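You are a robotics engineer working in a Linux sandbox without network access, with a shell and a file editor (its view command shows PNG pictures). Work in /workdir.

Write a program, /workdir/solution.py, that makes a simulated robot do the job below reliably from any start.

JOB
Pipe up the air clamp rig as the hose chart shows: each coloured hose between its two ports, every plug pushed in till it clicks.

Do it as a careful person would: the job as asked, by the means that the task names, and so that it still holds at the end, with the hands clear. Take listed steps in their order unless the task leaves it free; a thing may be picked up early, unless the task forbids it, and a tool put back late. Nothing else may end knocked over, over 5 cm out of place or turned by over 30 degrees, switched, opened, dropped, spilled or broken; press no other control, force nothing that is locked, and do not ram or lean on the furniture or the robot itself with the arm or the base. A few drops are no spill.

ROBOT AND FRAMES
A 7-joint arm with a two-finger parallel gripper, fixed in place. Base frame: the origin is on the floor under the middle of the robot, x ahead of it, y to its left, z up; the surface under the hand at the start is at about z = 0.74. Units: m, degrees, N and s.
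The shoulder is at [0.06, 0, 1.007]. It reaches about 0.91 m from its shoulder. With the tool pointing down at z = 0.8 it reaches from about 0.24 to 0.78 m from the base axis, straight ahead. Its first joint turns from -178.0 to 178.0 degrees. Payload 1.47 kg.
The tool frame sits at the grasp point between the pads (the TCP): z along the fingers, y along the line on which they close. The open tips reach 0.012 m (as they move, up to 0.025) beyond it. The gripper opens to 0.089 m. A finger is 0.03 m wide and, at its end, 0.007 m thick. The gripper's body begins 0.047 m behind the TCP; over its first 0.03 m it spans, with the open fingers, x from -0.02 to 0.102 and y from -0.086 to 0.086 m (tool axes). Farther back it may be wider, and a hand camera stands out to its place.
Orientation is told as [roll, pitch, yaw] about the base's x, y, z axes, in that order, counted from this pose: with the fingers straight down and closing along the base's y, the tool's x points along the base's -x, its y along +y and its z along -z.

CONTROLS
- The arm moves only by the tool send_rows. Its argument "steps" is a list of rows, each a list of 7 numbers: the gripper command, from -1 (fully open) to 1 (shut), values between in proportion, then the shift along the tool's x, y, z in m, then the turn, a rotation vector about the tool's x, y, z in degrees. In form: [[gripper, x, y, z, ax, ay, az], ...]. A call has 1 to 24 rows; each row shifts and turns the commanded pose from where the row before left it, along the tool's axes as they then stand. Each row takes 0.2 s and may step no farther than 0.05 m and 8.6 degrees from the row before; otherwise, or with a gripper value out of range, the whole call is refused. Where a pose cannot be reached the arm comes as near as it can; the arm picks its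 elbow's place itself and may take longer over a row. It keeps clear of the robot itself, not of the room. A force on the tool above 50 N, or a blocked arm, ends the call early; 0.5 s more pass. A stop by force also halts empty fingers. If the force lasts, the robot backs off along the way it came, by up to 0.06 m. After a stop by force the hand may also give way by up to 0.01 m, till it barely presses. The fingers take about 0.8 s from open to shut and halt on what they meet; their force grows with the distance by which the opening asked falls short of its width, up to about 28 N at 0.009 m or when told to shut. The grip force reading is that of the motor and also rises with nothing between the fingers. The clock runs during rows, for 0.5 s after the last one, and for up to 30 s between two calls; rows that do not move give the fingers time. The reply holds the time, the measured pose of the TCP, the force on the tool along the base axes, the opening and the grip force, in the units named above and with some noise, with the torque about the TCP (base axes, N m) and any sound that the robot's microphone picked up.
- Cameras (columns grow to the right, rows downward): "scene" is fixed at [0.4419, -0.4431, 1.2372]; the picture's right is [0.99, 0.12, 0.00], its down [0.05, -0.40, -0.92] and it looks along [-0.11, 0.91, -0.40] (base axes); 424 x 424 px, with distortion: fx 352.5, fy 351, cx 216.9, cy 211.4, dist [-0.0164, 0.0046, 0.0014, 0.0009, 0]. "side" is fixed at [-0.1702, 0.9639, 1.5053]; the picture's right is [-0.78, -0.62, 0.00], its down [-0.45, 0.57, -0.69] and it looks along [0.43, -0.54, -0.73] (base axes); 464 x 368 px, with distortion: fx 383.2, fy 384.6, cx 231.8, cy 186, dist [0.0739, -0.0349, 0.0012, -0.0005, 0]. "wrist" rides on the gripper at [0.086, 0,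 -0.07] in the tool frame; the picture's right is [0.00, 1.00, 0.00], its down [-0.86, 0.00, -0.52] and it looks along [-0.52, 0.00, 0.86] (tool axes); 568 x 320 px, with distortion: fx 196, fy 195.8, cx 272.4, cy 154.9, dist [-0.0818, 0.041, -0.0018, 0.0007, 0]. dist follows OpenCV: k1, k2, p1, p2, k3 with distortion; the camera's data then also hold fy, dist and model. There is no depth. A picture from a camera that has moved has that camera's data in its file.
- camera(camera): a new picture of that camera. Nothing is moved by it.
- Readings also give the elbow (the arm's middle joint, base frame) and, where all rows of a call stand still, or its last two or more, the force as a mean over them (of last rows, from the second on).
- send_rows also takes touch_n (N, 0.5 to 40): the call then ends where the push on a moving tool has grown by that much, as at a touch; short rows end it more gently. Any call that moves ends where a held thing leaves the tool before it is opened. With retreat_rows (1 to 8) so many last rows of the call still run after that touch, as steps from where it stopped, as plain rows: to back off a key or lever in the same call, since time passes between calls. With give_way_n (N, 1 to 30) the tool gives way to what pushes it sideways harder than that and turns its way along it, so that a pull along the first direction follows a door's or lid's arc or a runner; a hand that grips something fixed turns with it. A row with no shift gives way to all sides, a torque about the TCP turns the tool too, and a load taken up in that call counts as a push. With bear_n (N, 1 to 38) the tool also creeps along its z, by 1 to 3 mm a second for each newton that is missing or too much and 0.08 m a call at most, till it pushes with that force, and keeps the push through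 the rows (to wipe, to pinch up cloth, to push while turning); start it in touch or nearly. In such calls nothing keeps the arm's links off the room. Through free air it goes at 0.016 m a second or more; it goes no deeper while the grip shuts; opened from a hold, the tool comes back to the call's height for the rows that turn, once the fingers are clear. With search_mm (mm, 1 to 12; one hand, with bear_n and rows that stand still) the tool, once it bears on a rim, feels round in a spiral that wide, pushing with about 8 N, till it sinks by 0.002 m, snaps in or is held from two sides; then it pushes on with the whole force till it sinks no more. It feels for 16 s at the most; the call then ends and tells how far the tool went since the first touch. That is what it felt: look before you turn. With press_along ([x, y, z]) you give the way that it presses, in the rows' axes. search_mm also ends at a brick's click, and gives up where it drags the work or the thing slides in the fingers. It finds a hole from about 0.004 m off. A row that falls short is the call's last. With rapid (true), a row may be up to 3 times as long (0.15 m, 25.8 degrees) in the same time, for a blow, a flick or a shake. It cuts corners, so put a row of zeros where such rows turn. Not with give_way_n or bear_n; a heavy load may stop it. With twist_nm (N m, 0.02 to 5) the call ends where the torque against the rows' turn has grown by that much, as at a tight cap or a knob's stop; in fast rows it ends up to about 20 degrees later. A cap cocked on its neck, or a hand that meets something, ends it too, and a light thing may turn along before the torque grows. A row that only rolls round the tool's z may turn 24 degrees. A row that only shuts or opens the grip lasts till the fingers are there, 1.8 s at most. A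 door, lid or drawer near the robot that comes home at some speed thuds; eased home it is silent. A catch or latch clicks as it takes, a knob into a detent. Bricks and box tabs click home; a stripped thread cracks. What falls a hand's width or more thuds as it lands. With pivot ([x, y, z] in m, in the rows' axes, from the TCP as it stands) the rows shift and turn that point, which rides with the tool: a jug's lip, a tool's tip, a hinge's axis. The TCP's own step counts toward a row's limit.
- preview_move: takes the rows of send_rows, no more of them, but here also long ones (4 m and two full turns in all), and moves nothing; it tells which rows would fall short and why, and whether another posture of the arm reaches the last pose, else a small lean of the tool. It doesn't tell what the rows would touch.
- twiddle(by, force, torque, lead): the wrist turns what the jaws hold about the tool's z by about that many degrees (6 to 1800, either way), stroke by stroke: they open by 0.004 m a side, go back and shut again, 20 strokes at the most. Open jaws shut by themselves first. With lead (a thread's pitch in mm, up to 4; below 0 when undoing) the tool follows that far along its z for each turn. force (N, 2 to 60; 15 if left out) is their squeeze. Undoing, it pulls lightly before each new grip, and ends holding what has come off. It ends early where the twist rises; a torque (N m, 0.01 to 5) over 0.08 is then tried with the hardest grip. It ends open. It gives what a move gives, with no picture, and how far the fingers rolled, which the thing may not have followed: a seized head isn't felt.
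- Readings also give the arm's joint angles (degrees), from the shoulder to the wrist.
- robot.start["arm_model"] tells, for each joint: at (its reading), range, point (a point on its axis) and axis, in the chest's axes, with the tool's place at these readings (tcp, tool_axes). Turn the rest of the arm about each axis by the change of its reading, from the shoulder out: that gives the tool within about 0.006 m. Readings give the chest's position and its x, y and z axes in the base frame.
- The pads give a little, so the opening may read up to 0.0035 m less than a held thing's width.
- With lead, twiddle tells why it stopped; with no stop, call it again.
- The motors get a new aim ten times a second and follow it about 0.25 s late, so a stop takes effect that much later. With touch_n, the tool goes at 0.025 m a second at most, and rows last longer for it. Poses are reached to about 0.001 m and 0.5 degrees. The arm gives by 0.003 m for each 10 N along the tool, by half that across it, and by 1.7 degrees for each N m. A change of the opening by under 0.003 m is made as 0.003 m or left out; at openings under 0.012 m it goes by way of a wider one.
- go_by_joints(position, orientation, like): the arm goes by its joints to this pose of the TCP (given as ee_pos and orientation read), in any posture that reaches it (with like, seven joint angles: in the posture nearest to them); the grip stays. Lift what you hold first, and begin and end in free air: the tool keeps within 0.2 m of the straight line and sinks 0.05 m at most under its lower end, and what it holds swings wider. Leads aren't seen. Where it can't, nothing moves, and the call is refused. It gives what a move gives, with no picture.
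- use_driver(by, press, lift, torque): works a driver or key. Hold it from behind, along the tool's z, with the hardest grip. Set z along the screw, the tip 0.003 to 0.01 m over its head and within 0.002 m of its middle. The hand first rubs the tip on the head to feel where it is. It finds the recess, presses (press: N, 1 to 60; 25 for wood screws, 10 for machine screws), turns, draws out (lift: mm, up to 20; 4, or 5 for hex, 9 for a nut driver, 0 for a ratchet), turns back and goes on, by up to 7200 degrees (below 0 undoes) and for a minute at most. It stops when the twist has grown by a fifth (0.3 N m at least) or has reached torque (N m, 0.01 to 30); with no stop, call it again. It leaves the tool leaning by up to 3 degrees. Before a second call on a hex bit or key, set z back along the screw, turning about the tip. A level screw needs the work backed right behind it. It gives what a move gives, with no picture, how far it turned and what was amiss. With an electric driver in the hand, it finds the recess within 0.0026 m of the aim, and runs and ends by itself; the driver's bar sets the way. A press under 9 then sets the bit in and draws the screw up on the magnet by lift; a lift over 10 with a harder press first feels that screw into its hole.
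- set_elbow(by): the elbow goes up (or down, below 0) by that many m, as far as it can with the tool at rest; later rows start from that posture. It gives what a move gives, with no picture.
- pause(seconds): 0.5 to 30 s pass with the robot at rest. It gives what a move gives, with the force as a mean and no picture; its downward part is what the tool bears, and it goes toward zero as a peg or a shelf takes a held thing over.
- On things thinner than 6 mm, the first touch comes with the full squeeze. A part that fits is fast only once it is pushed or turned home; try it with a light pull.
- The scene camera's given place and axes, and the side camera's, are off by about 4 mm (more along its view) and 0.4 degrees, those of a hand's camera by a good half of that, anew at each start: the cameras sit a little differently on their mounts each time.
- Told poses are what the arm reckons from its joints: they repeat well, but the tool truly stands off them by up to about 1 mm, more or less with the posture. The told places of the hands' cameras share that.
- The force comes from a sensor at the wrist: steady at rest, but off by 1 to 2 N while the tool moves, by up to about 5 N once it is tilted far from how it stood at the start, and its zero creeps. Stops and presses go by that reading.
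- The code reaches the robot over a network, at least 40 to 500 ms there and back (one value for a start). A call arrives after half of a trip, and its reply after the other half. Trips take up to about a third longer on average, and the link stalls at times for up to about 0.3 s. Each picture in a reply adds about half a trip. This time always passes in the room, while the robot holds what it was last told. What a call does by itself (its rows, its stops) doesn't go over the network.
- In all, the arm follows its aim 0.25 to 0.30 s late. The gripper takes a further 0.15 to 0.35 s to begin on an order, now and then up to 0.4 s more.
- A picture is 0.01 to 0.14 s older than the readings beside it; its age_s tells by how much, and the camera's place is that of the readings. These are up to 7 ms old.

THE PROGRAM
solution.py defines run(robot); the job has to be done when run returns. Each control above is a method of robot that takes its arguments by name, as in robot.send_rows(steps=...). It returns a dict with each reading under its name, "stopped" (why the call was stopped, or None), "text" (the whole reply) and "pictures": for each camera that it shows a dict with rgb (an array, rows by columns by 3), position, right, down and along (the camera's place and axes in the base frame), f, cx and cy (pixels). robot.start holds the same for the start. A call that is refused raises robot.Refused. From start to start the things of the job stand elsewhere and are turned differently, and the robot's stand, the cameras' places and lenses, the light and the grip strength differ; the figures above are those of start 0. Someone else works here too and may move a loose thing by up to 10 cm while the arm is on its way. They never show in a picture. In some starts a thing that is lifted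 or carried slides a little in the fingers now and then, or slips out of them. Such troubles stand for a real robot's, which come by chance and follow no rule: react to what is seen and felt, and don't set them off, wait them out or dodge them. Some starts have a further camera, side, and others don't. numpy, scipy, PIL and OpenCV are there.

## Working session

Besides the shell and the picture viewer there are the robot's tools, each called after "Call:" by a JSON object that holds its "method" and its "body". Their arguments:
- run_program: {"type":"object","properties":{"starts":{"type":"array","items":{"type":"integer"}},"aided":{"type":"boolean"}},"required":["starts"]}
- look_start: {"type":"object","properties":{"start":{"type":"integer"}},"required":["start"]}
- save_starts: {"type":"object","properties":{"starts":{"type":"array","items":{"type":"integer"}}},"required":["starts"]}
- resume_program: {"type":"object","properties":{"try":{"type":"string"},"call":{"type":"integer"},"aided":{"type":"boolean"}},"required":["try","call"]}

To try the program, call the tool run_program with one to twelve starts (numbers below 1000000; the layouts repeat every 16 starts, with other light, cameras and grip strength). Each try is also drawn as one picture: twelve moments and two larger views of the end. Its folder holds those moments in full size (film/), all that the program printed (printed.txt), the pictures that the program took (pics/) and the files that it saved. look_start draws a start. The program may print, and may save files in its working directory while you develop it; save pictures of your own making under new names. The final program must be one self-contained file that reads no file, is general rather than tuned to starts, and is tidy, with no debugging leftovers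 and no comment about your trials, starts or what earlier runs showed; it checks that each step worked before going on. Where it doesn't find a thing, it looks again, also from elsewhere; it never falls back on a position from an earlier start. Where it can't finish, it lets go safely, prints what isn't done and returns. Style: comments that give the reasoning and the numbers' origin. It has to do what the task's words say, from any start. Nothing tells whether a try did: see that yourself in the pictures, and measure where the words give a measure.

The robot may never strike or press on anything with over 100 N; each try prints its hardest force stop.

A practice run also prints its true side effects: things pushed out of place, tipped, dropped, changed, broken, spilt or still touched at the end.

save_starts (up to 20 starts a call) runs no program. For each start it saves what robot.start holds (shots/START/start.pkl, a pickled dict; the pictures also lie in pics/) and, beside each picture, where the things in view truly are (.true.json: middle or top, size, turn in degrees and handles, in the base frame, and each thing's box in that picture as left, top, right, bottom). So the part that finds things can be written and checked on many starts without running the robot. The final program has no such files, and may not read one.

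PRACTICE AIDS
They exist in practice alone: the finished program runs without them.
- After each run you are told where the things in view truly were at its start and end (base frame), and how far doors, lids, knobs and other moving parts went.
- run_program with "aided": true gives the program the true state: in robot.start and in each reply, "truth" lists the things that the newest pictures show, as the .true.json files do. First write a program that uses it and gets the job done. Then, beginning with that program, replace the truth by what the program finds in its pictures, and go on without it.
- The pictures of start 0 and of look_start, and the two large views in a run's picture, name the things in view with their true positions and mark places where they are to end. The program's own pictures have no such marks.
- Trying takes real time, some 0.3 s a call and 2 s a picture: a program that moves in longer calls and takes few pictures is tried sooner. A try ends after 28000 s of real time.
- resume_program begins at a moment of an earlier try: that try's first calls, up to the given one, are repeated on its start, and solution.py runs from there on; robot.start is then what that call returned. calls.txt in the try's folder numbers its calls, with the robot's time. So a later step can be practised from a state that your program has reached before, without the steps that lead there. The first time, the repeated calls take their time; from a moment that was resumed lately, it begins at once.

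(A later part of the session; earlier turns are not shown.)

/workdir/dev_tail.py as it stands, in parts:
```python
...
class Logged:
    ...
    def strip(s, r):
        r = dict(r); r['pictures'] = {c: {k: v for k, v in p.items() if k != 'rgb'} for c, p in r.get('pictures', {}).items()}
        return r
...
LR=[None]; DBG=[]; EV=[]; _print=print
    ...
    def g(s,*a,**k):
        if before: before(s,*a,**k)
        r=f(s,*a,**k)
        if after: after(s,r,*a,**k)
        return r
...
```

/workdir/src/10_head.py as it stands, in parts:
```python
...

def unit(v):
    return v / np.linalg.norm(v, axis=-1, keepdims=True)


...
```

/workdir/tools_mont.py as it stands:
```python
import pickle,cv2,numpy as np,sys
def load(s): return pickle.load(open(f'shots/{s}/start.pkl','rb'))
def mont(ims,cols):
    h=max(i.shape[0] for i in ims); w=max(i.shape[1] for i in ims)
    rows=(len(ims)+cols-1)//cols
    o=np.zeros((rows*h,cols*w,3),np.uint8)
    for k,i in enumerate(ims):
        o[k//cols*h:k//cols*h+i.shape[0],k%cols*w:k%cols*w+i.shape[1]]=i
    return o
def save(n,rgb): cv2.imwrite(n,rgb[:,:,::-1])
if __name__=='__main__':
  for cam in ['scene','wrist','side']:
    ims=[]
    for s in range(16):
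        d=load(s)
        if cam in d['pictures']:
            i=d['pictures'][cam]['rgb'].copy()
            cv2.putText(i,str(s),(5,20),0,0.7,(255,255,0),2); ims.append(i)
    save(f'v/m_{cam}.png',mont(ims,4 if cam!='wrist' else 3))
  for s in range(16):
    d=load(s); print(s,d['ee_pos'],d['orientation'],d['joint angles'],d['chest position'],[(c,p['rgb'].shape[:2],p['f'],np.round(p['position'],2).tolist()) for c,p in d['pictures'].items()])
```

```bash
cd /workdir && cat src/57_scene.py; cat dev_tail.py; cat build.sh
```

```text
# ------------------------------------------------------------------------------- the planning

CROWDED = 4.0  # cells of other hoses in the hand's way; a tube under one finger makes about 15


class Scene:
    """What a round of pictures shows, and which holds are to be had in it."""

    def __init__(self, views, rig, arm, seated):
        self.views, self.rig, self.arm = views, rig, arm
        self.clouds = carve(views, rig)
        homes = [rig.ports[port] - NUT_FRONT * rig.inward for port in seated]
        self.solid = np.vstack([rig.skin()] + [
            home + lattice((-0.0075, 0.0075, -0.016, 0.016, -0.006, 0.006), 6) @ rig.axes
            for home in homes])
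        self.ends = {colour: [home for home, port in zip(homes, seated) if seated[port] == colour]
                     for colour in COLOURS}
        self.loose = {}
        for colour, ends in self.ends.items():
            plugs = find_plugs(colour, self.clouds[colour], views, rig) if len(ends) < 2 else []
            self.loose[colour] = [plug for plug in plugs if all(
                np.linalg.norm(plug.pos - home) > 0.018 for home in homes)][:2 - len(ends)]

    def others(self, colour):
        return np.vstack([cloud for name, cloud in self.clouds.items() if name != colour])

    def crowding(self, grasp, hoses):
        """How many cells of hose are in a grasp's way; inf if something rigid is."""
        if np.any(grasp.distances(points_near(self.solid, grasp.pos, 0.12)) < 0.002):
            return np.inf
        return ramp(grasp.distances(points_near(hoses, grasp.pos, 0.12)), 0.001, -0.002).sum()

    def covering(self, plug, hoses):
        """How many cells of hose lie over a plug's nose, where they would be lifted with it."""
        box = (-TIP - 0.002, 0.0, -0.006, 0.006, -1.0, -0.004)
        near = points_near(hoses, plug.pos, 0.04)
        return np.sum(box_distances(near, plug.pos, tool_axes(plug.yaw, 0, -plug.rise), [box]) < 0)

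    def route(self, grasp, port):
        """The cost, winding and roll of the easiest way for the arm from a grasp to a port. The
        winding can't change with a hose in the hand. A roll about the plug's axis leans the
        wrist towards the shoulder, which brings far ports within reach."""
        arm, routes = self.arm, []
        for winding in (0, -1):
            pick = max(arm.swing(pos, arm.wound(pos, grasp.yaw, winding), grasp.roll, grasp.pitch)
                       for pos in (grasp.pos, grasp.pos - 0.06 * grasp.down))
            for roll in (0.0, 15.0, -15.0):
                swing = max(pick, self.port_swing(port, winding, roll))
                cost = (swing / 15.0) ** 2 + abs(roll) / 15.0 + 0.5 * (winding != arm.winding)
                routes.append((cost if swing < 55.0 else np.inf, winding, roll))
        return min(routes)

    @functools.cache
    def port_swing(self, port, winding, roll):
        yaw = self.rig.yaw
        pos = self.rig.ports[port] - 0.012 * self.rig.inward - 0.019 * tool_axes(yaw, roll)[:, 2]
        return self.arm.swing(pos, self.arm.wound(pos, yaw, winding), roll)

    def plug_grasp(self, plug, port):
        """The cost of the best grasp of a plug that is meant for a port, the grasp, its route."""
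        own = self.clouds[plug.colour]
        hoses = np.vstack([self.others(plug.colour),
                           own[np.linalg.norm(own - plug.pos, axis=1) > 0.055]])
        covering, best = self.covering(plug, hoses), (np.inf, None, None)
        # The pads are 30 mm wide: 4.5 mm behind the sleeve's middle, they hold all of it and
        # stay 6 mm short of the collar when it is home.
        for back, slack, roll, lean in itertools.product(
                (0.0045, 0.010), (0.006, 0.003), (0.0, 8.0, -8.0), (0.0, 10.0)):
            pitch = float(np.clip(-plug.rise * (abs(plug.rise) > 4.0), -25.0, 0.0)) - lean
            grasp = Grasp(self.rig, plug.pos - back * plug.axis, SLEEVE_RADIUS, plug.yaw, slack,
                          roll, pitch)
            cost = (back - 0.0045) * 200 + (0.006 - slack) * 200 + abs(roll) / 4 + lean / 5
            if cost >= best[0] or grasp.bite < 0.0025 or not -28.0 < plug.rise + pitch < 10.0:
                continue
            crowding = self.crowding(grasp, hoses) + covering
            route = self.route(grasp, port)
            cost += route[0] + crowding + 30.0 * (crowding > CROWDED)
            if cost < best[0]:
                best = (cost, grasp, route)
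        return best

    def port_for(self, plug, ports):
        """Which of its hose's free ports a plug is for: left to left, so that no loop forms."""
        if len(ports) == 1:
            return ports[0]
        plugs = self.loose[plug.colour]
        rest = (sum(other.pos for other in plugs if other is not plug) if len(plugs) == 2
                else self.clouds[plug.colour].mean(0))
        right = np.cross(sum(other.axis for other in plugs), UP)
        return min(ports) if (rest - plug.pos) @ right > 0 else max(ports)

    def tube_grasps(self, colour):
        """Free grasps on a hose's tube, 15 mm apart, each facing more or less towards the rig."""
        cloud, hoses = self.clouds[colour], self.others(colour)
        plugs = [plug.pos for plug in self.loose[colour]] + self.ends[colour]
        grasps, taken = [], np.zeros(len(cloud), bool)
        for k in np.argsort(cloud[:, 2]):
            if taken[k]:
                continue
            away = np.linalg.norm(cloud - cloud[k], axis=1)
            taken |= away < 0.015
            piece = cloud[away < 0.02]
            centre = piece.mean(0)
            spread, directions = np.linalg.eigh((piece - centre)[:, :2].T @ (piece - centre)[:, :2])
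            if (len(piece) < 12 or spread[1] < 6 * spread[0]
                    or any(np.linalg.norm(centre - pos) < 0.031 for pos in plugs)):
                continue
            yaw = self.rig.yaw + (bearing(directions[:, 1]) - self.rig.yaw + 90.0) % 180.0 - 90.0
            # Views from above leave the cloud too tall, so the tube is taken to lie at its foot.
            centre[2] = max(np.percentile(piece[:, 2], 10), self.rig.bench + TUBE_RADIUS)
            grasp = Grasp(self.rig, centre, TUBE_RADIUS, yaw, 0.006)
            own = cloud[np.abs((cloud - centre) @ grasp.axes[:, 1]) > 0.014]
            if self.crowding(grasp, np.vstack([hoses, own])) < CROWDED:
                grasps.append(grasp)
        return grasps

    def best_winding(self, *poses):
        """The least swing and its winding for some (pos, yaw) of the upright hand."""
        arm = self.arm
        return min((max(arm.swing(pos, arm.wound(pos, yaw, winding)) for pos, yaw in poses)
                    + 5.0 * (winding != arm.winding), winding) for winding in (0, -1))

    def shifts(self, plug, port):
        """Ways to draw a plug that can't be taken to where it can, by its tube: each with its
        cost, grasp, shift, turn and winding."""
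        rig, hoses = self.rig, self.others(plug.colour)
        for grasp in self.tube_grasps(plug.colour):
            lever = (plug.pos - grasp.pos) * [1, 1, 0]
            length = np.linalg.norm(lever)
            if length > 0.15 or lever @ plug.axis < 0.8 * length:
                continue
            # Held near the plug, the tube steers it; held farther off, it can only tow it.
            ways = (0, 30, -30, 60, -60, 90, -90, 130, -130) if length < 0.06 else (0, 25, -25)
            turn = float(np.clip(wrap(rig.yaw - plug.yaw), -45.0, 45.0)) * (length < 0.06)
            for way, far, turn in itertools.product(ways, (0.035, 0.06, 0.09), {0.0, turn}):
                shift = -far * heading(bearing(lever) + way)
                pos = grasp.pos + shift + length * heading(bearing(lever) + turn)
                pos[2] = rig.bench + SLEEVE_RADIUS
                moved = Plug(plug.colour, pos, plug.yaw + turn)
                # It won't land just there, so the fingers get 12 mm a side to spare.
                then = Grasp(rig, pos, SLEEVE_RADIUS, moved.yaw, 0.012)
                swing, winding = self.best_winding((grasp.pos, grasp.yaw),
                                                   (grasp.pos + shift, grasp.yaw + turn))
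                cost = (self.route(then, port)[0] + (swing / 20.0) ** 2 + 40.0 * length
                        + 20.0 * far + abs(way) / 45.0 + self.strain(plug.colour, pos))
                if np.isfinite(cost) and swing < 55.0:
                    cost += 0.2 * (self.crowding(then, hoses) + self.covering(moved, hoses))
                    cost += 20.0 * ramp(rig.distance(pos + TIP * moved.axis), 0.015, 0.0)
                    yield cost, grasp, shift, turn, winding

    def strain(self, colour, pos):
        """The cost of laying a plug near the bench's front edge, or far from its seated mate."""
        return 100.0 * max(-0.2 - self.rig.local(pos)[1], 0.0) + sum(
            100.0 * max(np.linalg.norm(pos - end) - 0.26, 0.0) for end in self.ends[colour])

    def pulls(self, colour):
        """Ways to draw a hose whose plug doesn't show out from the rig, as in shifts."""
        known = [plug.pos for plug in self.loose[colour]] + self.ends[colour]
        for grasp in self.tube_grasps(colour):
            # The hidden plug is at the end of the leg that is farthest from the known one.
            cost = -40.0 * self.rig.local(grasp.pos)[1] + sum(
                100.0 * max(0.09 - np.linalg.norm(grasp.pos - pos), 0.0) for pos in known)
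            shift = -0.06 * unit(heading(grasp.yaw) + self.rig.inward)
            swing, winding = self.best_winding((grasp.pos, grasp.yaw), (grasp.pos + shift, grasp.yaw))
            if swing < 55.0:
                cost += (swing / 20.0) ** 2 + self.strain(colour, grasp.pos + shift)
                yield 10.0 + cost, grasp, shift, 0.0, winding

    def headroom(self, colour, start, goal, yaws):
        """The least height of the TCP at which the hand and a held plug pass over everything
        from start to goal, by 8 mm."""
        points = np.vstack([self.solid, self.others(colour)])
        boxes = np.array(hand_boxes(0.03) + [(-0.037, 0.03, -0.008, 0.008, 0.0, 0.027)])
        height = self.rig.bench
        for share in np.linspace(0, 1, int(np.linalg.norm(goal - start) / 0.015) + 2):
            pos, yaw = start + share * (goal - start), yaws[0] + share * (yaws[1] - yaws[0])
            near = points_near(points, pos, 0.14)
            local = ((near - pos) @ tool_axes(yaw))[:, None, :2]
            under = np.all((local > boxes[:, 0:4:2] - 0.004) & (local < boxes[:, 1:4:2] + 0.004), -1)
            height = np.max((near[:, 2:] + boxes[:, 5] + 0.008)[under], initial=height)
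        return height


import pickle, traceback, time as _time
class Logged:
    def __init__(s, robot):
        s.r = robot; s.start = robot.start; s.Refused = robot.Refused; s.log = [('start', {}, s.strip(robot.start))]
    def strip(s, r):
        r = dict(r); r['pictures'] = {c: {k: v for k, v in p.items() if k != 'rgb'} for c, p in r.get('pictures', {}).items()}
        return r
    def __getattr__(s, name):
        def call(**k):
            try:
                r = getattr(s.r, name)(**k)
            except s.Refused as e:
                s.log.append((name, k, {'refused': str(e)})); D('REFUSED', name, e); raise
            s.log.append((name, k, s.strip(r))); return r
        return call
LR=[None]; DBG=[]; EV=[]; _print=print
def D(*a): DBG.append(f"[{len(LR[0].log)-1 if LR[0] else 0}] "+' '.join(str(x) for x in a))
def print(*a):
    D('>>',*a)
    if 'has clicked' not in a[0]: _print(f"[{len(LR[0].log)-1 if LR[0] else 0}]",*a)
def L(rig,p): return (rig.local(p)*1e3).round().astype(int).tolist()
def PL(rig,p): return f"{p.colour} {L(rig,p.pos)} y{wrap(p.yaw-rig.yaw):.0f} r{p.rise:.0f}"
def GR(rig,g): return f"{L(rig,g.pos)} y{wrap(g.yaw-rig.yaw):.0f} ro{g.roll:.0f} p{g.pitch:.0f} gap{g.gap*1e3:.0f} bite{g.bite*1e3:.1f}"
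def _wrap(cls,name,before=None,after=None):
    if not hasattr(cls,name): return
    f=getattr(cls,name)
    def g(s,*a,**k):
        if before: before(s,*a,**k)
        r=f(s,*a,**k)
        if after: after(s,r,*a,**k)
        return r
    setattr(cls,name,g)
def _truth(s):
    for n,k,r in reversed(LR[0].log):
        if 'truth' in r:
            t=r['truth']; t=t['things'] if isinstance(t,dict) else t; out=[]
            for x in t:
                if x['name'].endswith('hose plug'):
                    p=Plug(x['name'].split()[0],x['centre'],x['yaw']+90,x['tilt']-90); p.pos=p.pos-0.0075*p.axis; out.append(p)
            return out
    return []
def _near(s,p,colour):
    t=[q for q in _truth(s) if q.colour==colour]
    return min(t,key=lambda q:np.linalg.norm(q.pos-p)) if t else None
def _surveyed(s,r,*a,**k):
    EV.append(('survey',len(LR[0].log)-1,len(r.views),dict(s.seated)))
    D('SURVEY',' | '.join(PL(s.rig,p) for c in COLOURS for p in r.loose[c]),'MISSING',[c for c in COLOURS if len(r.loose[c])+len(r.ends[c])<2])
def _closely(s,r,scene,plug,*a):
    q=_near(s,r.pos,r.colour)
    D('  close',PL(s.rig,r),'moved',(s.rig.axes@(r.pos-plug.pos)*1e3).round(1),*(('ERR',(s.rig.axes@(r.pos-q.pos)*1e3).round(1),round(wrap(r.yaw-q.yaw)),round(r.rise-q.rise)) if q else ()))
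def _seen(h,r,views):
    v=views[-1]; m=np.average(h.middles,axis=0,weights=h.weights)
    q=min(_truth(None),key=lambda q:np.linalg.norm(q.pos-v.tool_pos),default=None)
    D('  hold',r,(m*1e3).round(1),'rise %.1f'%h.rise,'len',getattr(h,'length',None),*(('TRUE',((q.pos-v.tool_pos)@v.tool_axes*1e3).round(1),round(np.degrees(np.arcsin(-q.axis@v.tool_axes[:,2])))) if q else ()))
_wrap(Job,'calibrate',after=lambda s,r:(EV.append(('calib',np.r_[s.rig.origin,s.rig.yaw],s.mount)),D('fine',s.rig.origin.round(4),round(s.rig.yaw,2),(s.mount*1e3).round(1))))
_wrap(Job,'survey',after=_surveyed)
_wrap(Job,'choose',after=lambda s,r,scene:D('  options',[(o[2].args[1].colour,o[2].args[2],round(o[0],1)) for o in s.options if o[2].func.__name__=='pipe']))
_wrap(Job,'pipe',before=lambda s,scene,plug,port,grasp,route:D('PIPE',PL(s.rig,plug),'->',PORT_NAMES[port],np.round(route,1).tolist()))
_wrap(Job,'draw',before=lambda s,grasp,shift,turn,w:(D('DRAW',GR(s.rig,grasp),(s.rig.axes@shift*1e3).round(),round(turn),w),_print('draw',end=' ')))
_wrap(Job,'look_closely',after=_closely)
_wrap(Job,'take',before=lambda s,g,y:D('  take',GR(s.rig,g)),after=lambda s,r,g,y:D('  taken gap',s.arm.gap,(s.rig.axes@(s.arm.pos-g.pos)*1e3).round(1),'j5',s.arm.reply['joint angles'][4]))
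_wrap(Hold,'see',after=_seen)
Job.poked=lambda s,l:D('  poke tip',(l['tip']*1e3).round(1),'bore',(s.change*1e3).round(1),s.pushlog,s.arm.heard)
_run = run
def run(robot):
    lr = LR[0] = Logged(robot); DBG.clear(); EV.clear(); t=_time.time()
    try:
        _run(lr)
    except Exception:
        _print(traceback.format_exc()); D(traceback.format_exc())
    finally:
        _print('clicks',sum('has clicked' in x for x in DBG),'pokes',sum('poke tip' in x for x in DBG),'real',round(_time.time()-t))
        pickle.dump(lr.log, open('log.pkl', 'wb')); pickle.dump(EV, open('ev.pkl', 'wb')); open('dbg.txt','w').write('\n'.join(DBG)+'\n')
#!/bin/sh
cd /workdir; cat src/[0-9]*.py ${1:-/dev/null} dev_tail.py > solution.py
```

```bash
cd /workdir && cat src/60_job.py
```

```text
# ---------------------------------------------------------------------------------- the job

class Job:
    def __init__(self, robot):
        self.robot = robot
        self.arm = Arm(robot)
        self.mount = np.zeros(6)
        self.rig = None
        self.chart = {}  # port: colour, as it should be
        self.seated = {}  # port: colour, as it is
        self.tried = []  # where grasps have failed
        self.rest = None  # where to lay down what the hand holds

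    def look(self):
        return View(self.robot.camera(camera="wrist")["pictures"]["wrist"], self.arm, self.mount)

    def easy_yaw(self, pos, yaw):
        """The yaw nearest to that heading that needs no swing and no change of winding."""
        azimuth = self.arm.azimuth(pos)
        if self.arm.yaw - self.arm.azimuth(self.arm.pos) > -180.0:
            return azimuth + min(wrap(yaw - azimuth), -8.0)
        return azimuth + max(wrap(yaw - azimuth), 8.0) - 360.0

    def travel(self, pos, yaw, pitch=0.0):
        """Goes to a place in free air, facing as near to yaw as is easy."""
        if abs(self.arm.reply["joint angles"][4]) > 8.0:
            self.arm.straighten(self.easy_yaw(self.arm.pos, self.arm.yaw))
        self.arm.move(pos, self.easy_yaw(pos, yaw), pitch=pitch)

    def look_from(self, pos, yaw, pitch=0.0):
        self.travel(pos, yaw, pitch)
        return self.look()

    def find_rig(self):
        """Sweeps round the robot, from where the hand stands, till the row of collars shows."""
        first = self.arm.azimuth(self.arm.pos)
        spots = []
        for radius, height in ((0.44, 0.27), (0.52, 0.24), (0.34, 0.30)):
            for turn in (0, -25, 25, -50, 50, -80, 80):
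                azimuth = float(np.clip(first + turn, -130.0, 130.0))
                pos = self.arm.shoulder * [1, 1, 0] + radius * heading(azimuth)
                view = self.look_from(pos + (BENCH_ABOUT + height) * UP, azimuth)
                spots += collar_spots(view, BENCH_ABOUT + PORT_HEIGHT)
                rig, met = match_rig(spots, BENCH_ABOUT)
                if met.sum() >= 8:
                    return rig
        raise GiveUp("the rig was not found")

    def calibrate(self):
        """Fits the rig and the camera's mount to the bores, seen from near at several angles."""
        rig, sightings = self.rig, []
        stations = ((0.27, -0.10, 0, 0), (0.12, -0.10, 0, 0), (0.10, -0.09, -40, 0),
                    (0.0, -0.09, 0, 12), (-0.03, -0.09, 0, -15), (-0.10, -0.09, -35, 0),
                    (-0.25, -0.09, 25, 0), (-0.22, -0.10, 0, 0))
        for along, inward, turn, pitch in stations:
            view = self.look_from(rig.point(along, inward, 0.125), rig.yaw + turn, pitch)
            for port, mouth in enumerate(rig.ports):
                if unit(mouth - view.pos) @ rig.inward > 0.5:
                    pixel = find_bore(view, rig, port, 0.014)
                    if pixel is not None:
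                        sightings.append((view, port, pixel))
        self.rig, self.mount, miss = fit_rig(rig, sightings)
        return sightings, miss

    def survey(self, wide=False):
        """Looks over the bench from two rows of places, or from three if something is missing."""
        rig, arm = self.rig, self.arm
        stations = [(along, -0.16, 0.17) for along in (-0.32, -0.16, 0.0, 0.16, 0.32)]
        stations += [(along, -0.05, 0.15) for along in (0.36, 0.22, 0.07, -0.08, -0.24)]
        first = np.argmin([np.linalg.norm(rig.point(*place) - arm.pos) for place in stations])
        stations = stations[first:] + stations[:first]
        if wide:
            stations += [(along, -0.25, 0.2) for along in (-0.38, -0.2, 0.0, 0.2, 0.4)]
            stations += [(along, -0.09, 0.17) for along in (0.44, 0.29, 0.15, 0.0, -0.15, -0.32)]
        views = [self.look_from(rig.point(*place), rig.yaw) for place in stations]
        for port in list(self.seated):
            if sum(find_bore(view, rig, port, 0.003) is not None for view in views) > 1:
                print(f"The {self.seated.pop(port)} plug has come out of {PORT_NAMES[port]}.")
        return Scene(views, rig, arm, self.seated)

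    def hover(self, grasp, winding):
        """Brings the hand over a grasp in that winding, well above the rig. Returns its yaw."""
        rig, arm = self.rig, self.arm
        if winding != arm.winding:
            # A full turn of the hand, made where its camera sweeps clear of the chart.
            place = rig.point(np.clip(rig.local(grasp.pos)[0], -0.2, 0.3), -0.12, 0.2)
            self.travel(place, rig.yaw)
            arm.straighten(arm.azimuth(place) + (-335.0 if winding else -25.0))
        yaw = arm.wound(grasp.pos, grasp.yaw, winding)
        self.travel(grasp.pos * [1, 1, 0] + (rig.bench + 0.15) * UP - 0.03 * heading(yaw), yaw)
        return yaw

    def look_closely(self, scene, plug, grasp, yaw):
        """Fits a plug anew from three places close over it."""
        ahead, aside = heading(yaw), heading(yaw + 90.0)
        places = [plug.pos + 0.04 * side * aside - 0.025 * ahead + 0.1 * UP for side in (1, -1)]
        places.append(plug.pos - 0.005 * ahead + 0.085 * UP)
        height = max(scene.headroom(plug.colour, place, places[2], (yaw, yaw)) for place in places)
        views = []
        for place in places:
            self.arm.move(np.r_[place[:2], max(place[2], height)], yaw, grasp.roll, grasp.pitch)
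            views.append(self.look())
        found, met = plug.fitted(views, self.rig)
        self.close=(found,met)
        if met < 0.55 or np.linalg.norm(found.pos - plug.pos) > 0.008:
            raise Setback(f"the {plug.colour} plug is not where it was")
        return found

    def take(self, grasp, yaw):
        """Comes down on a grasp along the fingers, shuts them and checks what they hold."""
        arm = self.arm
        arm.set_gap(grasp.gap)
        above = max(arm.pos[2] - grasp.pos[2], 0.04) / -grasp.down[2]
        pose = (yaw, grasp.roll, grasp.pitch)
        if not arm.move(grasp.pos - above * grasp.down, *pose):
            raise Setback("the arm doesn't reach the grasp")
        arm.move(grasp.pos, *pose, touch_n=5)
        # The tips may stop on the bench itself, but a tube under them leaves them 5 mm short.
        if np.linalg.norm(arm.pos - grasp.pos) > 0.0025:
            raise Setback("something is under the fingers")
        arm.set_gap(0.0)
        if not grasp.width - 0.003 < arm.gap < grasp.width + 0.0015:
            raise Setback(f"the fingers shut to {1000 * arm.gap:.1f} mm")
        self.rest = (grasp.pos - 0.008 * grasp.down, *pose)

    def carry(self, pos, *pose):
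        """Moves with a hose in hand, gently enough to notice if it catches or slips out."""
        width = self.arm.gap
        there = self.arm.move(pos, *pose, touch_n=5)
        if self.arm.gap < width - 0.003:
            self.rest = None
            raise Setback("the hose slipped out")
        if not there:
            raise Setback("the hose has caught on something")

    def let_go(self):
        """Lays down what the hand holds, opens it and lifts it clear."""
        arm = self.arm
        if self.rest is not None:
            pos, *pose = self.rest
            height = max(arm.pos[2], pos[2])
            if self.rig.local(arm.pos)[1] > -0.06 and arm.pos[2] > pos[2] + 0.01:
                arm.shift(-0.02 * self.rig.inward, touch_n=8)
            if arm.move(np.r_[pos[:2], height], *pose, touch_n=5):
                arm.move(pos, *pose, touch_n=5)
            else:
                arm.shift((pos[2] - arm.pos[2]) * UP, touch_n=5)
        self.rest = None
        arm.set_gap(0.024)
        arm.shift(-0.05 * arm.axes[:, 2], step=0.02)
        along, inward, up = self.rig.local(arm.pos)
        arm.move(self.rig.point(along, min(inward, -0.05), max(up, 0.15)), arm.yaw)

    def push(self, hold_depth, home):
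        """Pushes towards a port in steps till it clicks (True), or the force tells that it won't.

        hold_depth gives how deep the tip is. In a bore it passes 5.5 mm before the force reaches
        15 N; home takes up to 35 N. The arm sags under the push, so each step also yields to the
        force across the bore. The force is taken off again at the end."""
        arm, inward = self.arm, self.rig.inward
        arm.heard, tare, step = "", arm.force, (0.005 - hold_depth()) * inward
        self.pushlog=[]
        while arm.nudge(step):
            force = arm.force - tare
            push = -force @ inward
            self.pushlog.append((round(hold_depth()*1e3,1),round(push)))
            if (arm.heard or push > 41.0 or hold_depth() > home
                    or (push > 15.0 and hold_depth() < 0.0055)):
                break
            step = min(0.003, (45.0 - push) * 0.0004) * inward + 0.0002 * (force + push * inward)
        return tare

    def plug_in(self, scene, plug, port, winding, roll):
        """Carries the held plug to its port and pushes it home."""
        rig, arm = self.rig, self.arm
        hold, mouth = Hold(plug, arm), rig.ports[port]
        yaw = arm.wound(mouth, rig.yaw, winding)
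        pitch = float(np.clip(hold.rise, -28.0, 6.0))

        def tcp(depth):
            axes = tool_axes(yaw, roll, pitch)
            return mouth + depth * rig.inward - axes @ hold.best_tip(axes, rig.inward)

        # A tip that lies under the rig has to come out backwards before it can rise.
        under = rig.local(plug.pos + TIP * plug.axis)[1] + 0.006
        if under > 0.0:
            back = min(under / max(plug.axis @ rig.inward, 0.5), 0.06) * heading(plug.yaw)
            self.carry(arm.pos - back + 0.003 * UP, arm.yaw, arm.roll, arm.pitch)
        front = tcp(-0.045) + 0.012 * UP
        height = max(front[2], scene.headroom(plug.colour, arm.pos, front, (arm.yaw, yaw)))
        self.carry(np.r_[arm.pos[:2], height], arm.yaw, arm.roll, arm.pitch)
        self.carry(np.r_[front[:2], height], yaw, roll, pitch)
        views = []
        for place in (front, tcp(-0.033), tcp(-0.024)):
            self.carry(place, yaw, roll, pitch)
            views.append(self.look())
        self.hold=hold
        if not hold.see(views):
            raise Setback("the nut doesn't show between the fingers")
        if hold.rise > 12.0:
            raise Setback("the plug has pivoted in the fingers")
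        pitch = float(np.clip(hold.rise, -28.0, 6.0))
        # Seen from here, the bore also corrects the arm's own error. Its height rests as much
        # on the camera's mount as on that, so half of the change is taken.
        bore = find_bore(views[-1], rig, port, 0.004)
        if bore is not None:
            change = views[-1].on_plane(bore, mouth, rig.inward) - mouth
            mouth = mouth + change * [1.0, 1.0, 0.5]
        self.change=rig.axes@(mouth-rig.ports[port])
        for _ in range(8):
            self.carry(tcp(-0.005), yaw, roll, pitch)
            tip = hold.best_tip(arm.axes, rig.inward)

            def depth():
                return (arm.pos + arm.axes @ tip - mouth) @ rig.inward

            tare = self.push(depth, 0.019)
            reached, clicked = depth(), "snap" in arm.heard
            self.poked(locals())
            if reached < 0.0055 and not clicked:
                hold.missed(arm, mouth, rig.inward)
            # The arm has given by 0.39 mm for each newton.
            arm.nudge(0.00035 * (arm.force - tare) @ rig.inward * rig.inward)
            if reached > 0.0055 or clicked:
                self.rest = None
                return clicked
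            arm.nudge(-0.005 * rig.inward)
        raise Setback(f"the plug doesn't find the bore of {PORT_NAMES[port]}")

    def poked(self,l): pass

    def pipe(self, scene, plug, port, grasp, route):
        """Takes one plug to its port."""
        yaw = self.hover(grasp, route[1])
        plug = self.look_closely(scene, plug, grasp, yaw)
        _, grasp, route = scene.plug_grasp(plug, port)
        if grasp is None or route[1] != self.arm.winding:
            raise Setback(f"the {plug.colour} plug can't be taken as planned")
        self.take(grasp, self.arm.wound(grasp.pos, grasp.yaw, route[1]))
        if not self.plug_in(scene, plug, port, *route[1:]):
            raise Setback(f"no click at {PORT_NAMES[port]}")
        self.seated[port] = plug.colour
        print(f"The {plug.colour} hose has clicked into {PORT_NAMES[port]}.")

    def draw(self, grasp, shift, turn, winding):
        """Takes a hose by its tube and draws it over the bench."""
        yaw = self.hover(grasp, winding)
        self.take(grasp, yaw)
        self.rest = None
        self.carry(grasp.pos + 0.008 * UP, yaw)
        self.carry(grasp.pos + shift + 0.008 * UP, yaw + turn)

    def choose(self, scene):
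        """The next thing to do, as a place to hold and a function that does it."""
        options, stuck = [], []
        for colour, plugs in scene.loose.items():
            ports = [port for port, wanted in self.chart.items()
                     if wanted == colour and port not in self.seated]
            if len(plugs) < len(ports):
                stuck.append(scene.pulls(colour))
            for plug in plugs:
                port = scene.port_for(plug, ports)
                cost, grasp, route = scene.plug_grasp(plug, port)
                stuck.append(scene.shifts(plug, port))
                # A hose is finished before the next is laid over it. Its outer end goes first:
                # the other is then dragged round to the side where the wrist has room.
                inner = abs(PORT_ALONG[port]) < max(abs(PORT_ALONG[ports]))
                cost += 3.0 * (len(ports) - 1) + 3.0 * inner
                if grasp is not None:
                    options.append((cost + self.grudge(grasp), grasp,
                                    functools.partial(self.pipe, scene, plug, port, grasp, route)))
        self.options=options
        if not options or min(option[0] for option in options) > 25.0:
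            options += [(15.0 + cost + self.grudge(way[0]), way[0], functools.partial(self.draw, *way))
                        for cost, *way in itertools.chain(*stuck)]
        best = min(options, key=lambda option: option[0], default=(np.inf,))
        return best[1:] if np.isfinite(best[0]) else (None, None)

    def grudge(self, grasp):
        """The added cost of a grasp at a place where others have come to nothing."""
        return 12.0 * sum(np.linalg.norm(grasp.pos - place) < 0.015 for place in self.tried)

    def work(self):
        self.rig = self.find_rig()
        self.calibrate()
        self.chart = dict(enumerate("red blue blue red yellow green black green yellow black".split()))
        self.arm.shift(0.04 * UP)
        self.arm.set_gap(0.024)
        for _ in range(40):
            scene = self.survey()
            if self.seated == self.chart:
                return
            grasp, action = self.choose(scene)
            if action is None:
                grasp, action = self.choose(self.survey(wide=True))
            if action is None:
                raise GiveUp("no hold is to be had on the remaining hoses")
            try:
                action()
            except Setback as setback:
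                print(f"Trying again: {setback}.")
                self.tried.append(grasp.pos)
            self.let_go()
        raise GiveUp("too many tries")


def run(robot):
    job = Job(robot)
    try:
        job.work()
    except GiveUp as reason:
        print(f"Not finished: {reason}.")
```

```bash
cd /workdir && python - <<'E'
s=open('dev_tail.py').read()
s=s.replace("    f=getattr(cls,name)\n    def g(","    f=getattr(cls,name)\n    @functools.wraps(f)\n    def g(")
open('dev_tail.py','w').write(s)
E
./build.sh && python -c "import solution" && ls runs | tail -20
```

```text
002_start0
003_start0
004_start0
005_start0
006_start1
006_start10
006_start14
006_start2
006_start4
006_start6
006_start7
006_start9
007_start14
008_start14
009_start14
009_start2
009_start7
```

Call:
{"method": "run_program", "body": {"starts": [1,4], "aided": true}}

```text
start 1: the program did not end by itself; ended at 744 s after 500 calls; force stops 0; side effects: none; picture: runs/010_start1/film.png
truly, at the start (base frame, m): blue air hose middle [0.098, 0.618, 0.744]; blue hose plug middle [0.168, 0.724, 0.747], turned -55.0 degrees; blue hose plug middle [0.221, 0.649, 0.747], turned -55.0 degrees; red air hose middle [0.251, 0.294, 0.745]; red hose plug middle [0.228, 0.42, 0.747], turned -10.0 degrees; red hose plug middle [0.321, 0.4, 0.748], turned -12.0 degrees; yellow air hose middle [0.333, 0.407, 0.744]; yellow hose plug middle [0.363, 0.531, 0.747], turned -35.0 degrees; yellow hose plug middle [0.439, 0.478, 0.747], turned -35.0 degrees; green air hose middle [0.427, 0.323, 0.744]; green hose plug middle [0.519, 0.412, 0.747], turned -67.0 degrees; green hose plug middle [0.554, 0.327, 0.747], turned -67.0 degrees; black air hose middle [0.404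, 0.137, 0.744]; black hose plug middle [0.509, 0.208, 0.747], turned -77.0 degrees; black hose plug middle [0.53, 0.119, 0.747], turned -77.0 degrees
truly, at the end (base frame, m): blue air hose middle [0.226, 0.549, 0.757]; blue hose plug middle [0.291, 0.651, 0.785], turned -45.0 degrees; blue hose plug middle [0.291, 0.635, 0.748], turned -16.0 degrees; red air hose middle [0.273, 0.273, 0.745]; red hose plug middle [0.232, 0.419, 0.747], turned -7.0 degrees; red hose plug middle [0.423, 0.317, 0.751], turned -54.0 degrees; yellow air hose middle [0.465, 0.303, 0.757]; yellow hose plug middle [0.432, 0.46, 0.748], turned -11.0 degrees; yellow hose plug middle [0.616, 0.326, 0.785], turned -46.0 degrees; green air hose middle [0.458, 0.304, 0.744]; green hose plug middle [0.526, 0.414, 0.747], turned -51.0 degrees; green hose plug middle [0.579, 0.337, 0.747], turned -51.0 degrees; black air hose middle [0.414, 0.157, 0.744]; black hose plug middle [0.523, 0.244, 0.747], turned -69.0 degrees; black hose plug middle [0.536, 0.116, 0.747], turned -83.0 degrees
[64] Trying again: the plug has pivoted in the fingers.
[110] Trying again: the plug has pivoted in the fingers.
[164] Trying again: the hose has caught on something.
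[213] Trying again: the nut doesn't show between the fingers.
[328] Trying again: the plug has pivoted in the fingers.
[383] Trying again: the hose has caught on something.
[474] Trying again: the hose has caught on something.

start 4: the program did not end by itself; ended at 1606 s after 1040 calls; force stops 0; side effects: none; picture: runs/010_start4/film.png
truly, at the start (base frame, m): blue air hose middle [0.252, 0.534, 0.744]; blue hose plug middle [0.23, 0.659, 0.747], turned -11.0 degrees; blue hose plug middle [0.32, 0.641, 0.747], turned -11.0 degrees; red air hose middle [0.183, 0.384, 0.744]; red hose plug middle [0.222, 0.504, 0.748], turned -39.0 degrees; red hose plug middle [0.294, 0.447, 0.747], turned -39.0 degrees; yellow air hose middle [0.394, 0.283, 0.744]; yellow hose plug middle [0.441, 0.402, 0.747], turned -42.0 degrees; yellow hose plug middle [0.508, 0.339, 0.747], turned -43.0 degrees; green air hose middle [0.37, 0.32, 0.746]; green hose plug middle [0.406, 0.441, 0.747], turned -38.0 degrees; green hose plug middle [0.479, 0.386, 0.747], turned -39.0 degrees; black air hose middle [0.569, 0.121, 0.744]; black hose plug middle [0.546, 0.245, 0.747], turned -11.0 degrees; black hose plug middle [0.636, 0.229, 0.747], turned -11.0 degrees
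truly, at the end (base frame, m): blue air hose middle [0.248, 0.545, 0.754]; blue hose plug middle [0.291, 0.651, 0.785], turned -45.0 degrees; blue hose plug middle [0.318, 0.64, 0.747], turned -14.0 degrees; red air hose middle [0.285, 0.431, 0.758]; red hose plug middle [0.203, 0.54, 0.748], turned 5.0 degrees; red hose plug middle [0.407, 0.534, 0.785], turned -45.0 degrees; yellow air hose middle [0.426, 0.281, 0.744]; yellow hose plug middle [0.445, 0.402, 0.747], turned -31.0 degrees; yellow hose plug middle [0.528, 0.363, 0.747], turned -34.0 degrees; green air hose middle [0.442, 0.337, 0.767]; green hose plug middle [0.478, 0.464, 0.785], turned -45.0 degrees; green hose plug middle [0.57, 0.372, 0.785], turned -45.0 degrees; black air hose middle [0.512, 0.145, 0.744]; black hose plug middle [0.54, 0.268, 0.747], turned -29.0 degrees; black hose plug middle [0.572, 0.238, 0.747], turned -9.0 degrees; hose chart middle [0.565, 0.673, 0.873], turned -48.0 degrees
[64] Trying again: the plug has pivoted in the fingers.
[164] Trying again: the plug has pivoted in the fingers.
[210] Trying again: the plug has pivoted in the fingers.
[311] Trying again: the plug has pivoted in the fingers.
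[356] Trying again: the plug has pivoted in the fingers.
[394] Trying again: the hose slipped out.
[438] Trying again: the plug has pivoted in the fingers.
[483] Trying again: the plug has pivoted in the fingers.
[530] Trying again: the plug has pivoted in the fingers.
[577] Trying again: the plug has pivoted in the fingers.
[685] Trying again: the plug has pivoted in the fingers.
[732] Trying again: the plug has pivoted in the fingers.
[778] Trying again: the plug has pivoted in the fingers.
[824] Trying again: the plug has pivoted in the fingers.
[873] Trying again: the plug has pivoted in the fingers.
[981] Trying again: the plug has pivoted in the fingers.
draw
```

```bash
cd /workdir; ls runs/010_start1 runs/010_start4; tail -5 runs/010_start1/calls.txt; tail -5 runs/010_start4/calls.txt; cat runs/010_start1/printed.txt | tail; ls runs/010_start1/pics | wc -l; ls runs/010_start4/pics | wc -l; free -m
```

```text
runs/010_start1:
calls.txt
film
film.png
pics
printed.txt
solution.py

runs/010_start4:
calls.txt
film
film.png
pics
printed.txt
solution.py
496 740.4 s camera
497 742.1 s send_rows
498 742.3 s camera
499 744.0 s send_rows
500 744.1 s camera
1036 1601.1 s camera
1037 1603.1 s send_rows
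1038 1603.3 s camera
1039 1605.4 s send_rows
1040 1605.7 s camera
[64] Trying again: the plug has pivoted in the fingers.
[110] Trying again: the plug has pivoted in the fingers.
[164] Trying again: the hose has caught on something.
[213] Trying again: the nut doesn't show between the fingers.
[328] Trying again: the plug has pivoted in the fingers.
[383] Trying again: the hose has caught on something.
[474] Trying again: the hose has caught on something.
326
698
               total        used        free      shared  buff/cache   available
Mem:            3984         269        3804          13          69        3715
Swap:              0           0           0
```

```bash
cd /workdir && sed -n 44,66p runs/010_start1/calls.txt; ls runs/010_start1/pics | sed -n 50,80p; cat show.py; dmesg 2>/dev/null | tail -3
```

```text
44 53.0 s send_rows
45 60.1 s go_by_joints
46 61.8 s send_rows
47 63.1 s send_rows
48 63.2 s camera
49 64.8 s send_rows
50 64.9 s camera
51 66.2 s send_rows
52 66.4 s camera
53 68.0 s send_rows
54 69.1 s send_rows
55 72.6 s send_rows
56 74.1 s send_rows
57 77.0 s send_rows
58 87.2 s send_rows
59 88.3 s send_rows
60 88.4 s camera
61 90.0 s send_rows
62 90.2 s camera
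63 91.4 s send_rows
64 91.6 s camera
65 93.3 s send_rows
66 103.5 s send_rows
062_wrist.png
072_wrist.json
072_wrist.png
074_wrist.json
074_wrist.png
076_wrist.json
076_wrist.png
087_wrist.json
087_wrist.png
089_wrist.json
089_wrist.png
091_wrist.json
091_wrist.png
094_wrist.json
094_wrist.png
096_wrist.json
096_wrist.png
099_wrist.json
099_wrist.png
101_wrist.json
101_wrist.png
103_wrist.json
103_wrist.png
107_wrist.json
107_wrist.png
109_wrist.json
109_wrist.png
113_wrist.json
113_wrist.png
115_wrist.json
115_wrist.png
import sys,glob
from tools_mont import *
R=sys.argv[1]; a=int(sys.argv[2]); b=int(sys.argv[3]); cols=int(sys.argv[4]) if len(sys.argv)>4 else 3; sc=float(sys.argv[5]) if len(sys.argv)>5 else 1
fs=[f for f in sorted(glob.glob(R+'/pics/*.png')) if a<=int(f.split('/')[-1].split('_')[0])<=b]
ims=[]
for f in fs:
    i=np.ascontiguousarray(cv2.imread(f)[:,:,::-1]); i=cv2.resize(i,None,fx=sc,fy=sc,interpolation=cv2.INTER_CUBIC); cv2.putText(i,f.split('/')[-1][:-4],(5,20),0,0.6,(255,255,0),2); ims.append(i)
save('v/a.png',mont(ims,cols)); print(len(fs))
```

```bash
cd /workdir && ls runs/010_start1/pics | head -52 | tr '\n' ' '; grep -c camera runs/010_start1/calls.txt; head -64 runs/010_start1/calls.txt | grep -c camera; cat replay.py; cat tools_mont.py
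```

```text
000_scene.json 000_scene.png 000_side.json 000_side.png 000_wrist.json 000_wrist.png 002_wrist.json 002_wrist.png 004_wrist.json 004_wrist.png 007_wrist.json 007_wrist.png 009_wrist.json 009_wrist.png 011_wrist.json 011_wrist.png 014_wrist.json 014_wrist.png 016_wrist.json 016_wrist.png 019_wrist.json 019_wrist.png 022_wrist.json 022_wrist.png 027_wrist.json 027_wrist.png 030_wrist.json 030_wrist.png 034_wrist.json 034_wrist.png 036_wrist.json 036_wrist.png 039_wrist.json 039_wrist.png 041_wrist.json 041_wrist.png 043_wrist.json 043_wrist.png 046_wrist.json 046_wrist.png 048_wrist.json 048_wrist.png 050_wrist.json 050_wrist.png 057_wrist.json 057_wrist.png 059_wrist.json 059_wrist.png 062_wrist.json 062_wrist.png 072_wrist.json 072_wrist.png 160
25
import pickle,glob,cv2,numpy as np,json
def read_log(run):
    log=pickle.load(open(f'{run}/log.pkl','rb'))
    fs=sorted(glob.glob(f'{run}/pics/*.png'),key=lambda f:int(f.split('/')[-1].split('_')[0]))
    later=[f for f in fs if not f.split('/')[-1].startswith('000_')]
    rd=lambda f:np.ascontiguousarray(cv2.imread(f)[:,:,::-1])
    for name,k,r in log:
        for c,p in r.get('pictures',{}).items():
            if name=='start':
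                g=[f for f in fs if f.endswith(f'000_{c}.png')]
                if g: p['rgb']=rd(g[0])
            else:
                f=later.pop(0); assert c in f,(f,c); p['rgb']=rd(f); p['file']=f
    return log
class Diverged(BaseException): pass
class Replay:
    class Refused(Exception): pass
    def __init__(s,run,tol=2e-3):
        s.log=read_log(run); s.start=s.log[0][2]; s.i=0; s.tol=tol
    def __getattr__(s,name):
        def call(**k):
            s.i+=1
            if s.i>=len(s.log): raise Diverged('end of log')
            n,kk,r=s.log[s.i]
            if n!=name: raise Diverged(f'call {s.i}: {name} vs {n}')
            if 'refused' in r: raise s.Refused(r['refused'])
            return r
        return call
def views(S,run,mount=None):
    """all wrist views of a try as (call index, View)"""
    R=Replay(run); arm=S.Arm(R); out=[]
    for i,(n,k,r) in enumerate(R.log[1:],1):
        if 'ee_pos' in r: arm.take(r)
        if 'wrist' in r.get('pictures',{}): out.append((i,S.View(r['pictures']['wrist'],arm,np.zeros(6) if mount is None else mount)))
    return out
def calib(run):
    l=[x for x in open(f'{run}/printed.txt') if x.startswith('fine')][0]
    v=[float(x) for x in l[4:].replace('[',' ').replace(']',' ').split()]
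    return v[:4],np.array(v[4:10])/1e3
import pickle,cv2,numpy as np,sys
def load(s): return pickle.load(open(f'shots/{s}/start.pkl','rb'))
def mont(ims,cols):
    h=max(i.shape[0] for i in ims); w=max(i.shape[1] for i in ims)
    rows=(len(ims)+cols-1)//cols
    o=np.zeros((rows*h,cols*w,3),np.uint8)
    for k,i in enumerate(ims):
        o[k//cols*h:k//cols*h+i.shape[0],k%cols*w:k%cols*w+i.shape[1]]=i
    return o
def save(n,rgb): cv2.imwrite(n,rgb[:,:,::-1])
if __name__=='__main__':
  for cam in ['scene','wrist','side']:
    ims=[]
    for s in range(16):
        d=load(s)
        if cam in d['pictures']:
            i=d['pictures'][cam]['rgb'].copy()
            cv2.putText(i,str(s),(5,20),0,0.7,(255,255,0),2); ims.append(i)
    save(f'v/m_{cam}.png',mont(ims,4 if cam!='wrist' else 3))
  for s in range(16):
    d=load(s); print(s,d['ee_pos'],d['orientation'],d['joint angles'],d['chest position'],[(c,p['rgb'].shape[:2],p['f'],np.round(p['position'],2).tolist()) for c,p in d['pictures'].items()])
```

```bash
cd /workdir && python show.py runs/010_start1 57 76 3 1
```

```text
6
```

View /workdir/v/a.png

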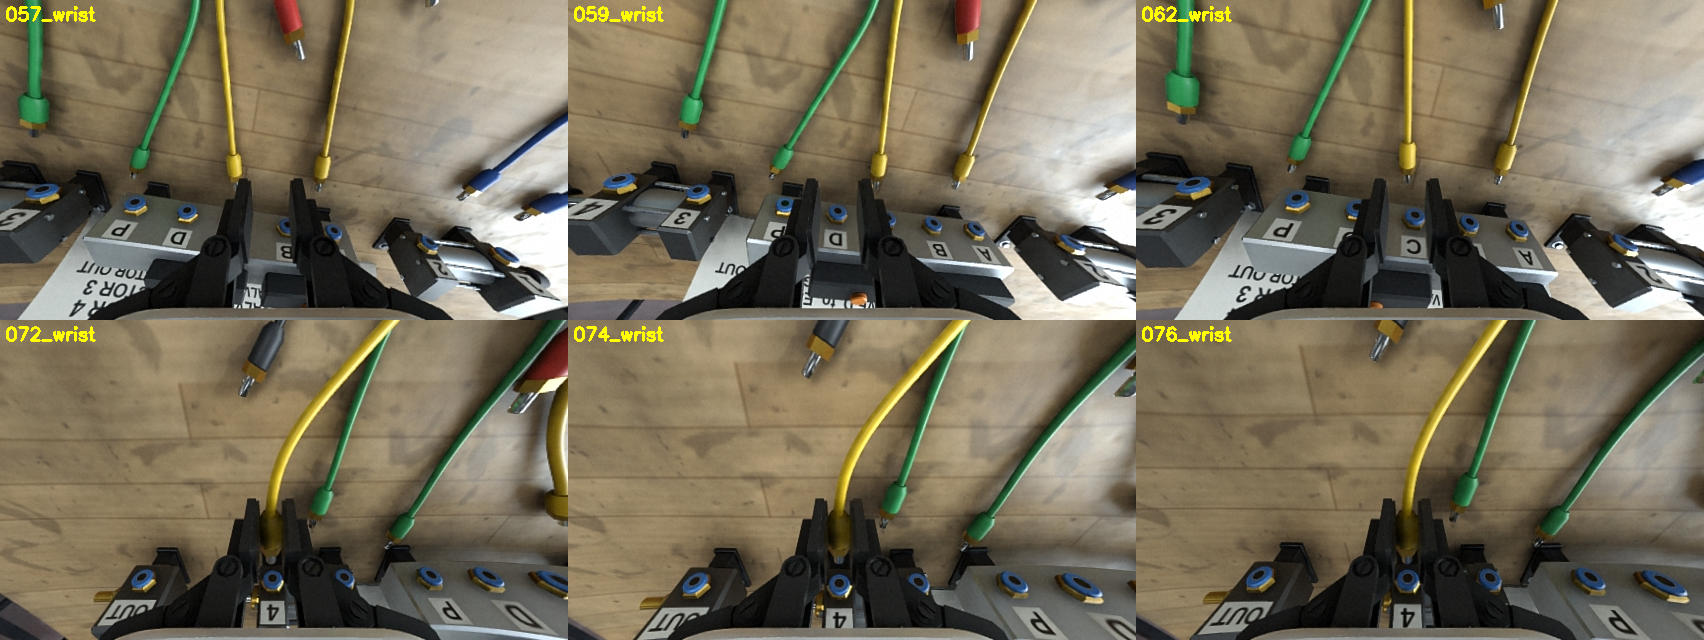

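```bash
cd /workdir && python - <<'E'
import re
s=open('src/30_view.py').read()
s=s.replace('''    @functools.cache
    def outline(self, colour):
        """Each pixel's distance from the edge of that colour, in pixels; above 0 inside it."""''','''    @remembered
    def outline(self, colour):
        """Each pixel's distance from the edge of that colour, in pixels; above 0 inside it."""''')
s=s.replace("    @functools.cache\n    def unclear","    @remembered\n    def unclear")
open('src/30_view.py','w').write(s)
s=open('src/57_scene.py').read()
s=s.replace("    @functools.cache\n","    @remembered\n")
open('src/57_scene.py','w').write(s)
s=open('src/10_head.py').read()
s=s.replace('''def unit(v):''','''def remembered(method):
    """Keeps a method's results with its object, so that both are freed together."""
    @functools.wraps(method)
    def recall(self, *args):
        results = self.__dict__.setdefault("results", {})
        if (method, args) not in results:
            results[method, args] = method(self, *args)
        return results[method, args]
    return recall


def unit(v):''',1)
open('src/10_head.py','w').write(s)
s=open('dev_tail.py').read()
s=s.replace("s.log.append((name, k, s.strip(r))); return r","s.log.append((name, k, s.strip(r))); return r")
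s=s.replace('''def D(*a): DBG.append(f"[{len(LR[0].log)-1 if LR[0] else 0}] "+' '.join(str(x) for x in a))''','''import resource
def D(*a):
    DBG.append(f"[{len(LR[0].log)-1 if LR[0] else 0}] "+' '.join(str(x) for x in a))
    if LR[0]: open('dbg.txt','a').write(DBG[-1]+'\\n')
def _dump(): pickle.dump(LR[0].log, open('log.pkl', 'wb')); pickle.dump(EV, open('ev.pkl', 'wb'))
MAXROUNDS=int(globals().get('MAXROUNDS',99))
class Enough(BaseException): pass''')
s=s.replace('''    D('SURVEY',''','''    _dump()
    D('SURVEY',f"t={s.arm.reply['time']:.0f} mem={resource.getrusage(0).ru_maxrss//1000} cpu={_time.process_time():.0f}",''')
s=s.replace("len(r.loose[c])+len(r.ends[c])<2])","len(r.loose[c])+len(r.ends[c])<2])\n    if sum(e[0]=='survey' for e in EV)>MAXROUNDS: raise Enough()")
s=s.replace("    except Exception:\n","    except Enough: pass\n    except Exception:\n")
s=s.replace("pickle.dump(lr.log, open('log.pkl', 'wb')); pickle.dump(EV, open('ev.pkl', 'wb')); open('dbg.txt','w').write('\\n'.join(DBG)+'\\n')","_dump()")
open('dev_tail.py','w').write(s)
E
echo "MAXROUNDS=6" > x.py; ./build.sh x.py; python -c "import solution"; tail -32 dev_tail.py | head -20
```

```text
def _surveyed(s,r,*a,**k):
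    EV.append(('survey',len(LR[0].log)-1,len(r.views),dict(s.seated)))
    _dump()
    D('SURVEY',f"t={s.arm.reply['time']:.0f} mem={resource.getrusage(0).ru_maxrss//1000} cpu={_time.process_time():.0f}",' | '.join(PL(s.rig,p) for c in COLOURS for p in r.loose[c]),'MISSING',[c for c in COLOURS if len(r.loose[c])+len(r.ends[c])<2])
    if sum(e[0]=='survey' for e in EV)>MAXROUNDS: raise Enough()
def _closely(s,r,scene,plug,*a):
    q=_near(s,r.pos,r.colour)
    D('  close',PL(s.rig,r),'moved',(s.rig.axes@(r.pos-plug.pos)*1e3).round(1),*(('ERR',(s.rig.axes@(r.pos-q.pos)*1e3).round(1),round(wrap(r.yaw-q.yaw)),round(r.rise-q.rise)) if q else ()))
def _seen(h,r,views):
    v=views[-1]; m=np.average(h.middles,axis=0,weights=h.weights)
    q=min(_truth(None),key=lambda q:np.linalg.norm(q.pos-v.tool_pos),default=None)
    D('  hold',r,(m*1e3).round(1),'rise %.1f'%h.rise,'len',getattr(h,'length',None),*(('TRUE',((q.pos-v.tool_pos)@v.tool_axes*1e3).round(1),round(np.degrees(np.arcsin(-q.axis@v.tool_axes[:,2])))) if q else ()))
_wrap(Job,'calibrate',after=lambda s,r:(EV.append(('calib',np.r_[s.rig.origin,s.rig.yaw],s.mount)),D('fine',s.rig.origin.round(4),round(s.rig.yaw,2),(s.mount*1e3).round(1))))
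_wrap(Job,'survey',after=_surveyed)
_wrap(Job,'choose',after=lambda s,r,scene:D('  options',[(o[2].args[1].colour,o[2].args[2],round(o[0],1)) for o in s.options if o[2].func.__name__=='pipe']))
_wrap(Job,'pipe',before=lambda s,scene,plug,port,grasp,route:D('PIPE',PL(s.rig,plug),'->',PORT_NAMES[port],np.round(route,1).tolist()))
_wrap(Job,'draw',before=lambda s,grasp,shift,turn,w:(D('DRAW',GR(s.rig,grasp),(s.rig.axes@shift*1e3).round(),round(turn),w),_print('draw',end=' ')))
_wrap(Job,'look_closely',after=_closely)
_wrap(Job,'take',before=lambda s,g,y:D('  take',GR(s.rig,g)),after=lambda s,r,g,y:D('  taken gap',s.arm.gap,(s.rig.axes@(s.arm.pos-g.pos)*1e3).round(1),'j5',s.arm.reply['joint angles'][4]))
_wrap(Hold,'see',after=_seen)
```

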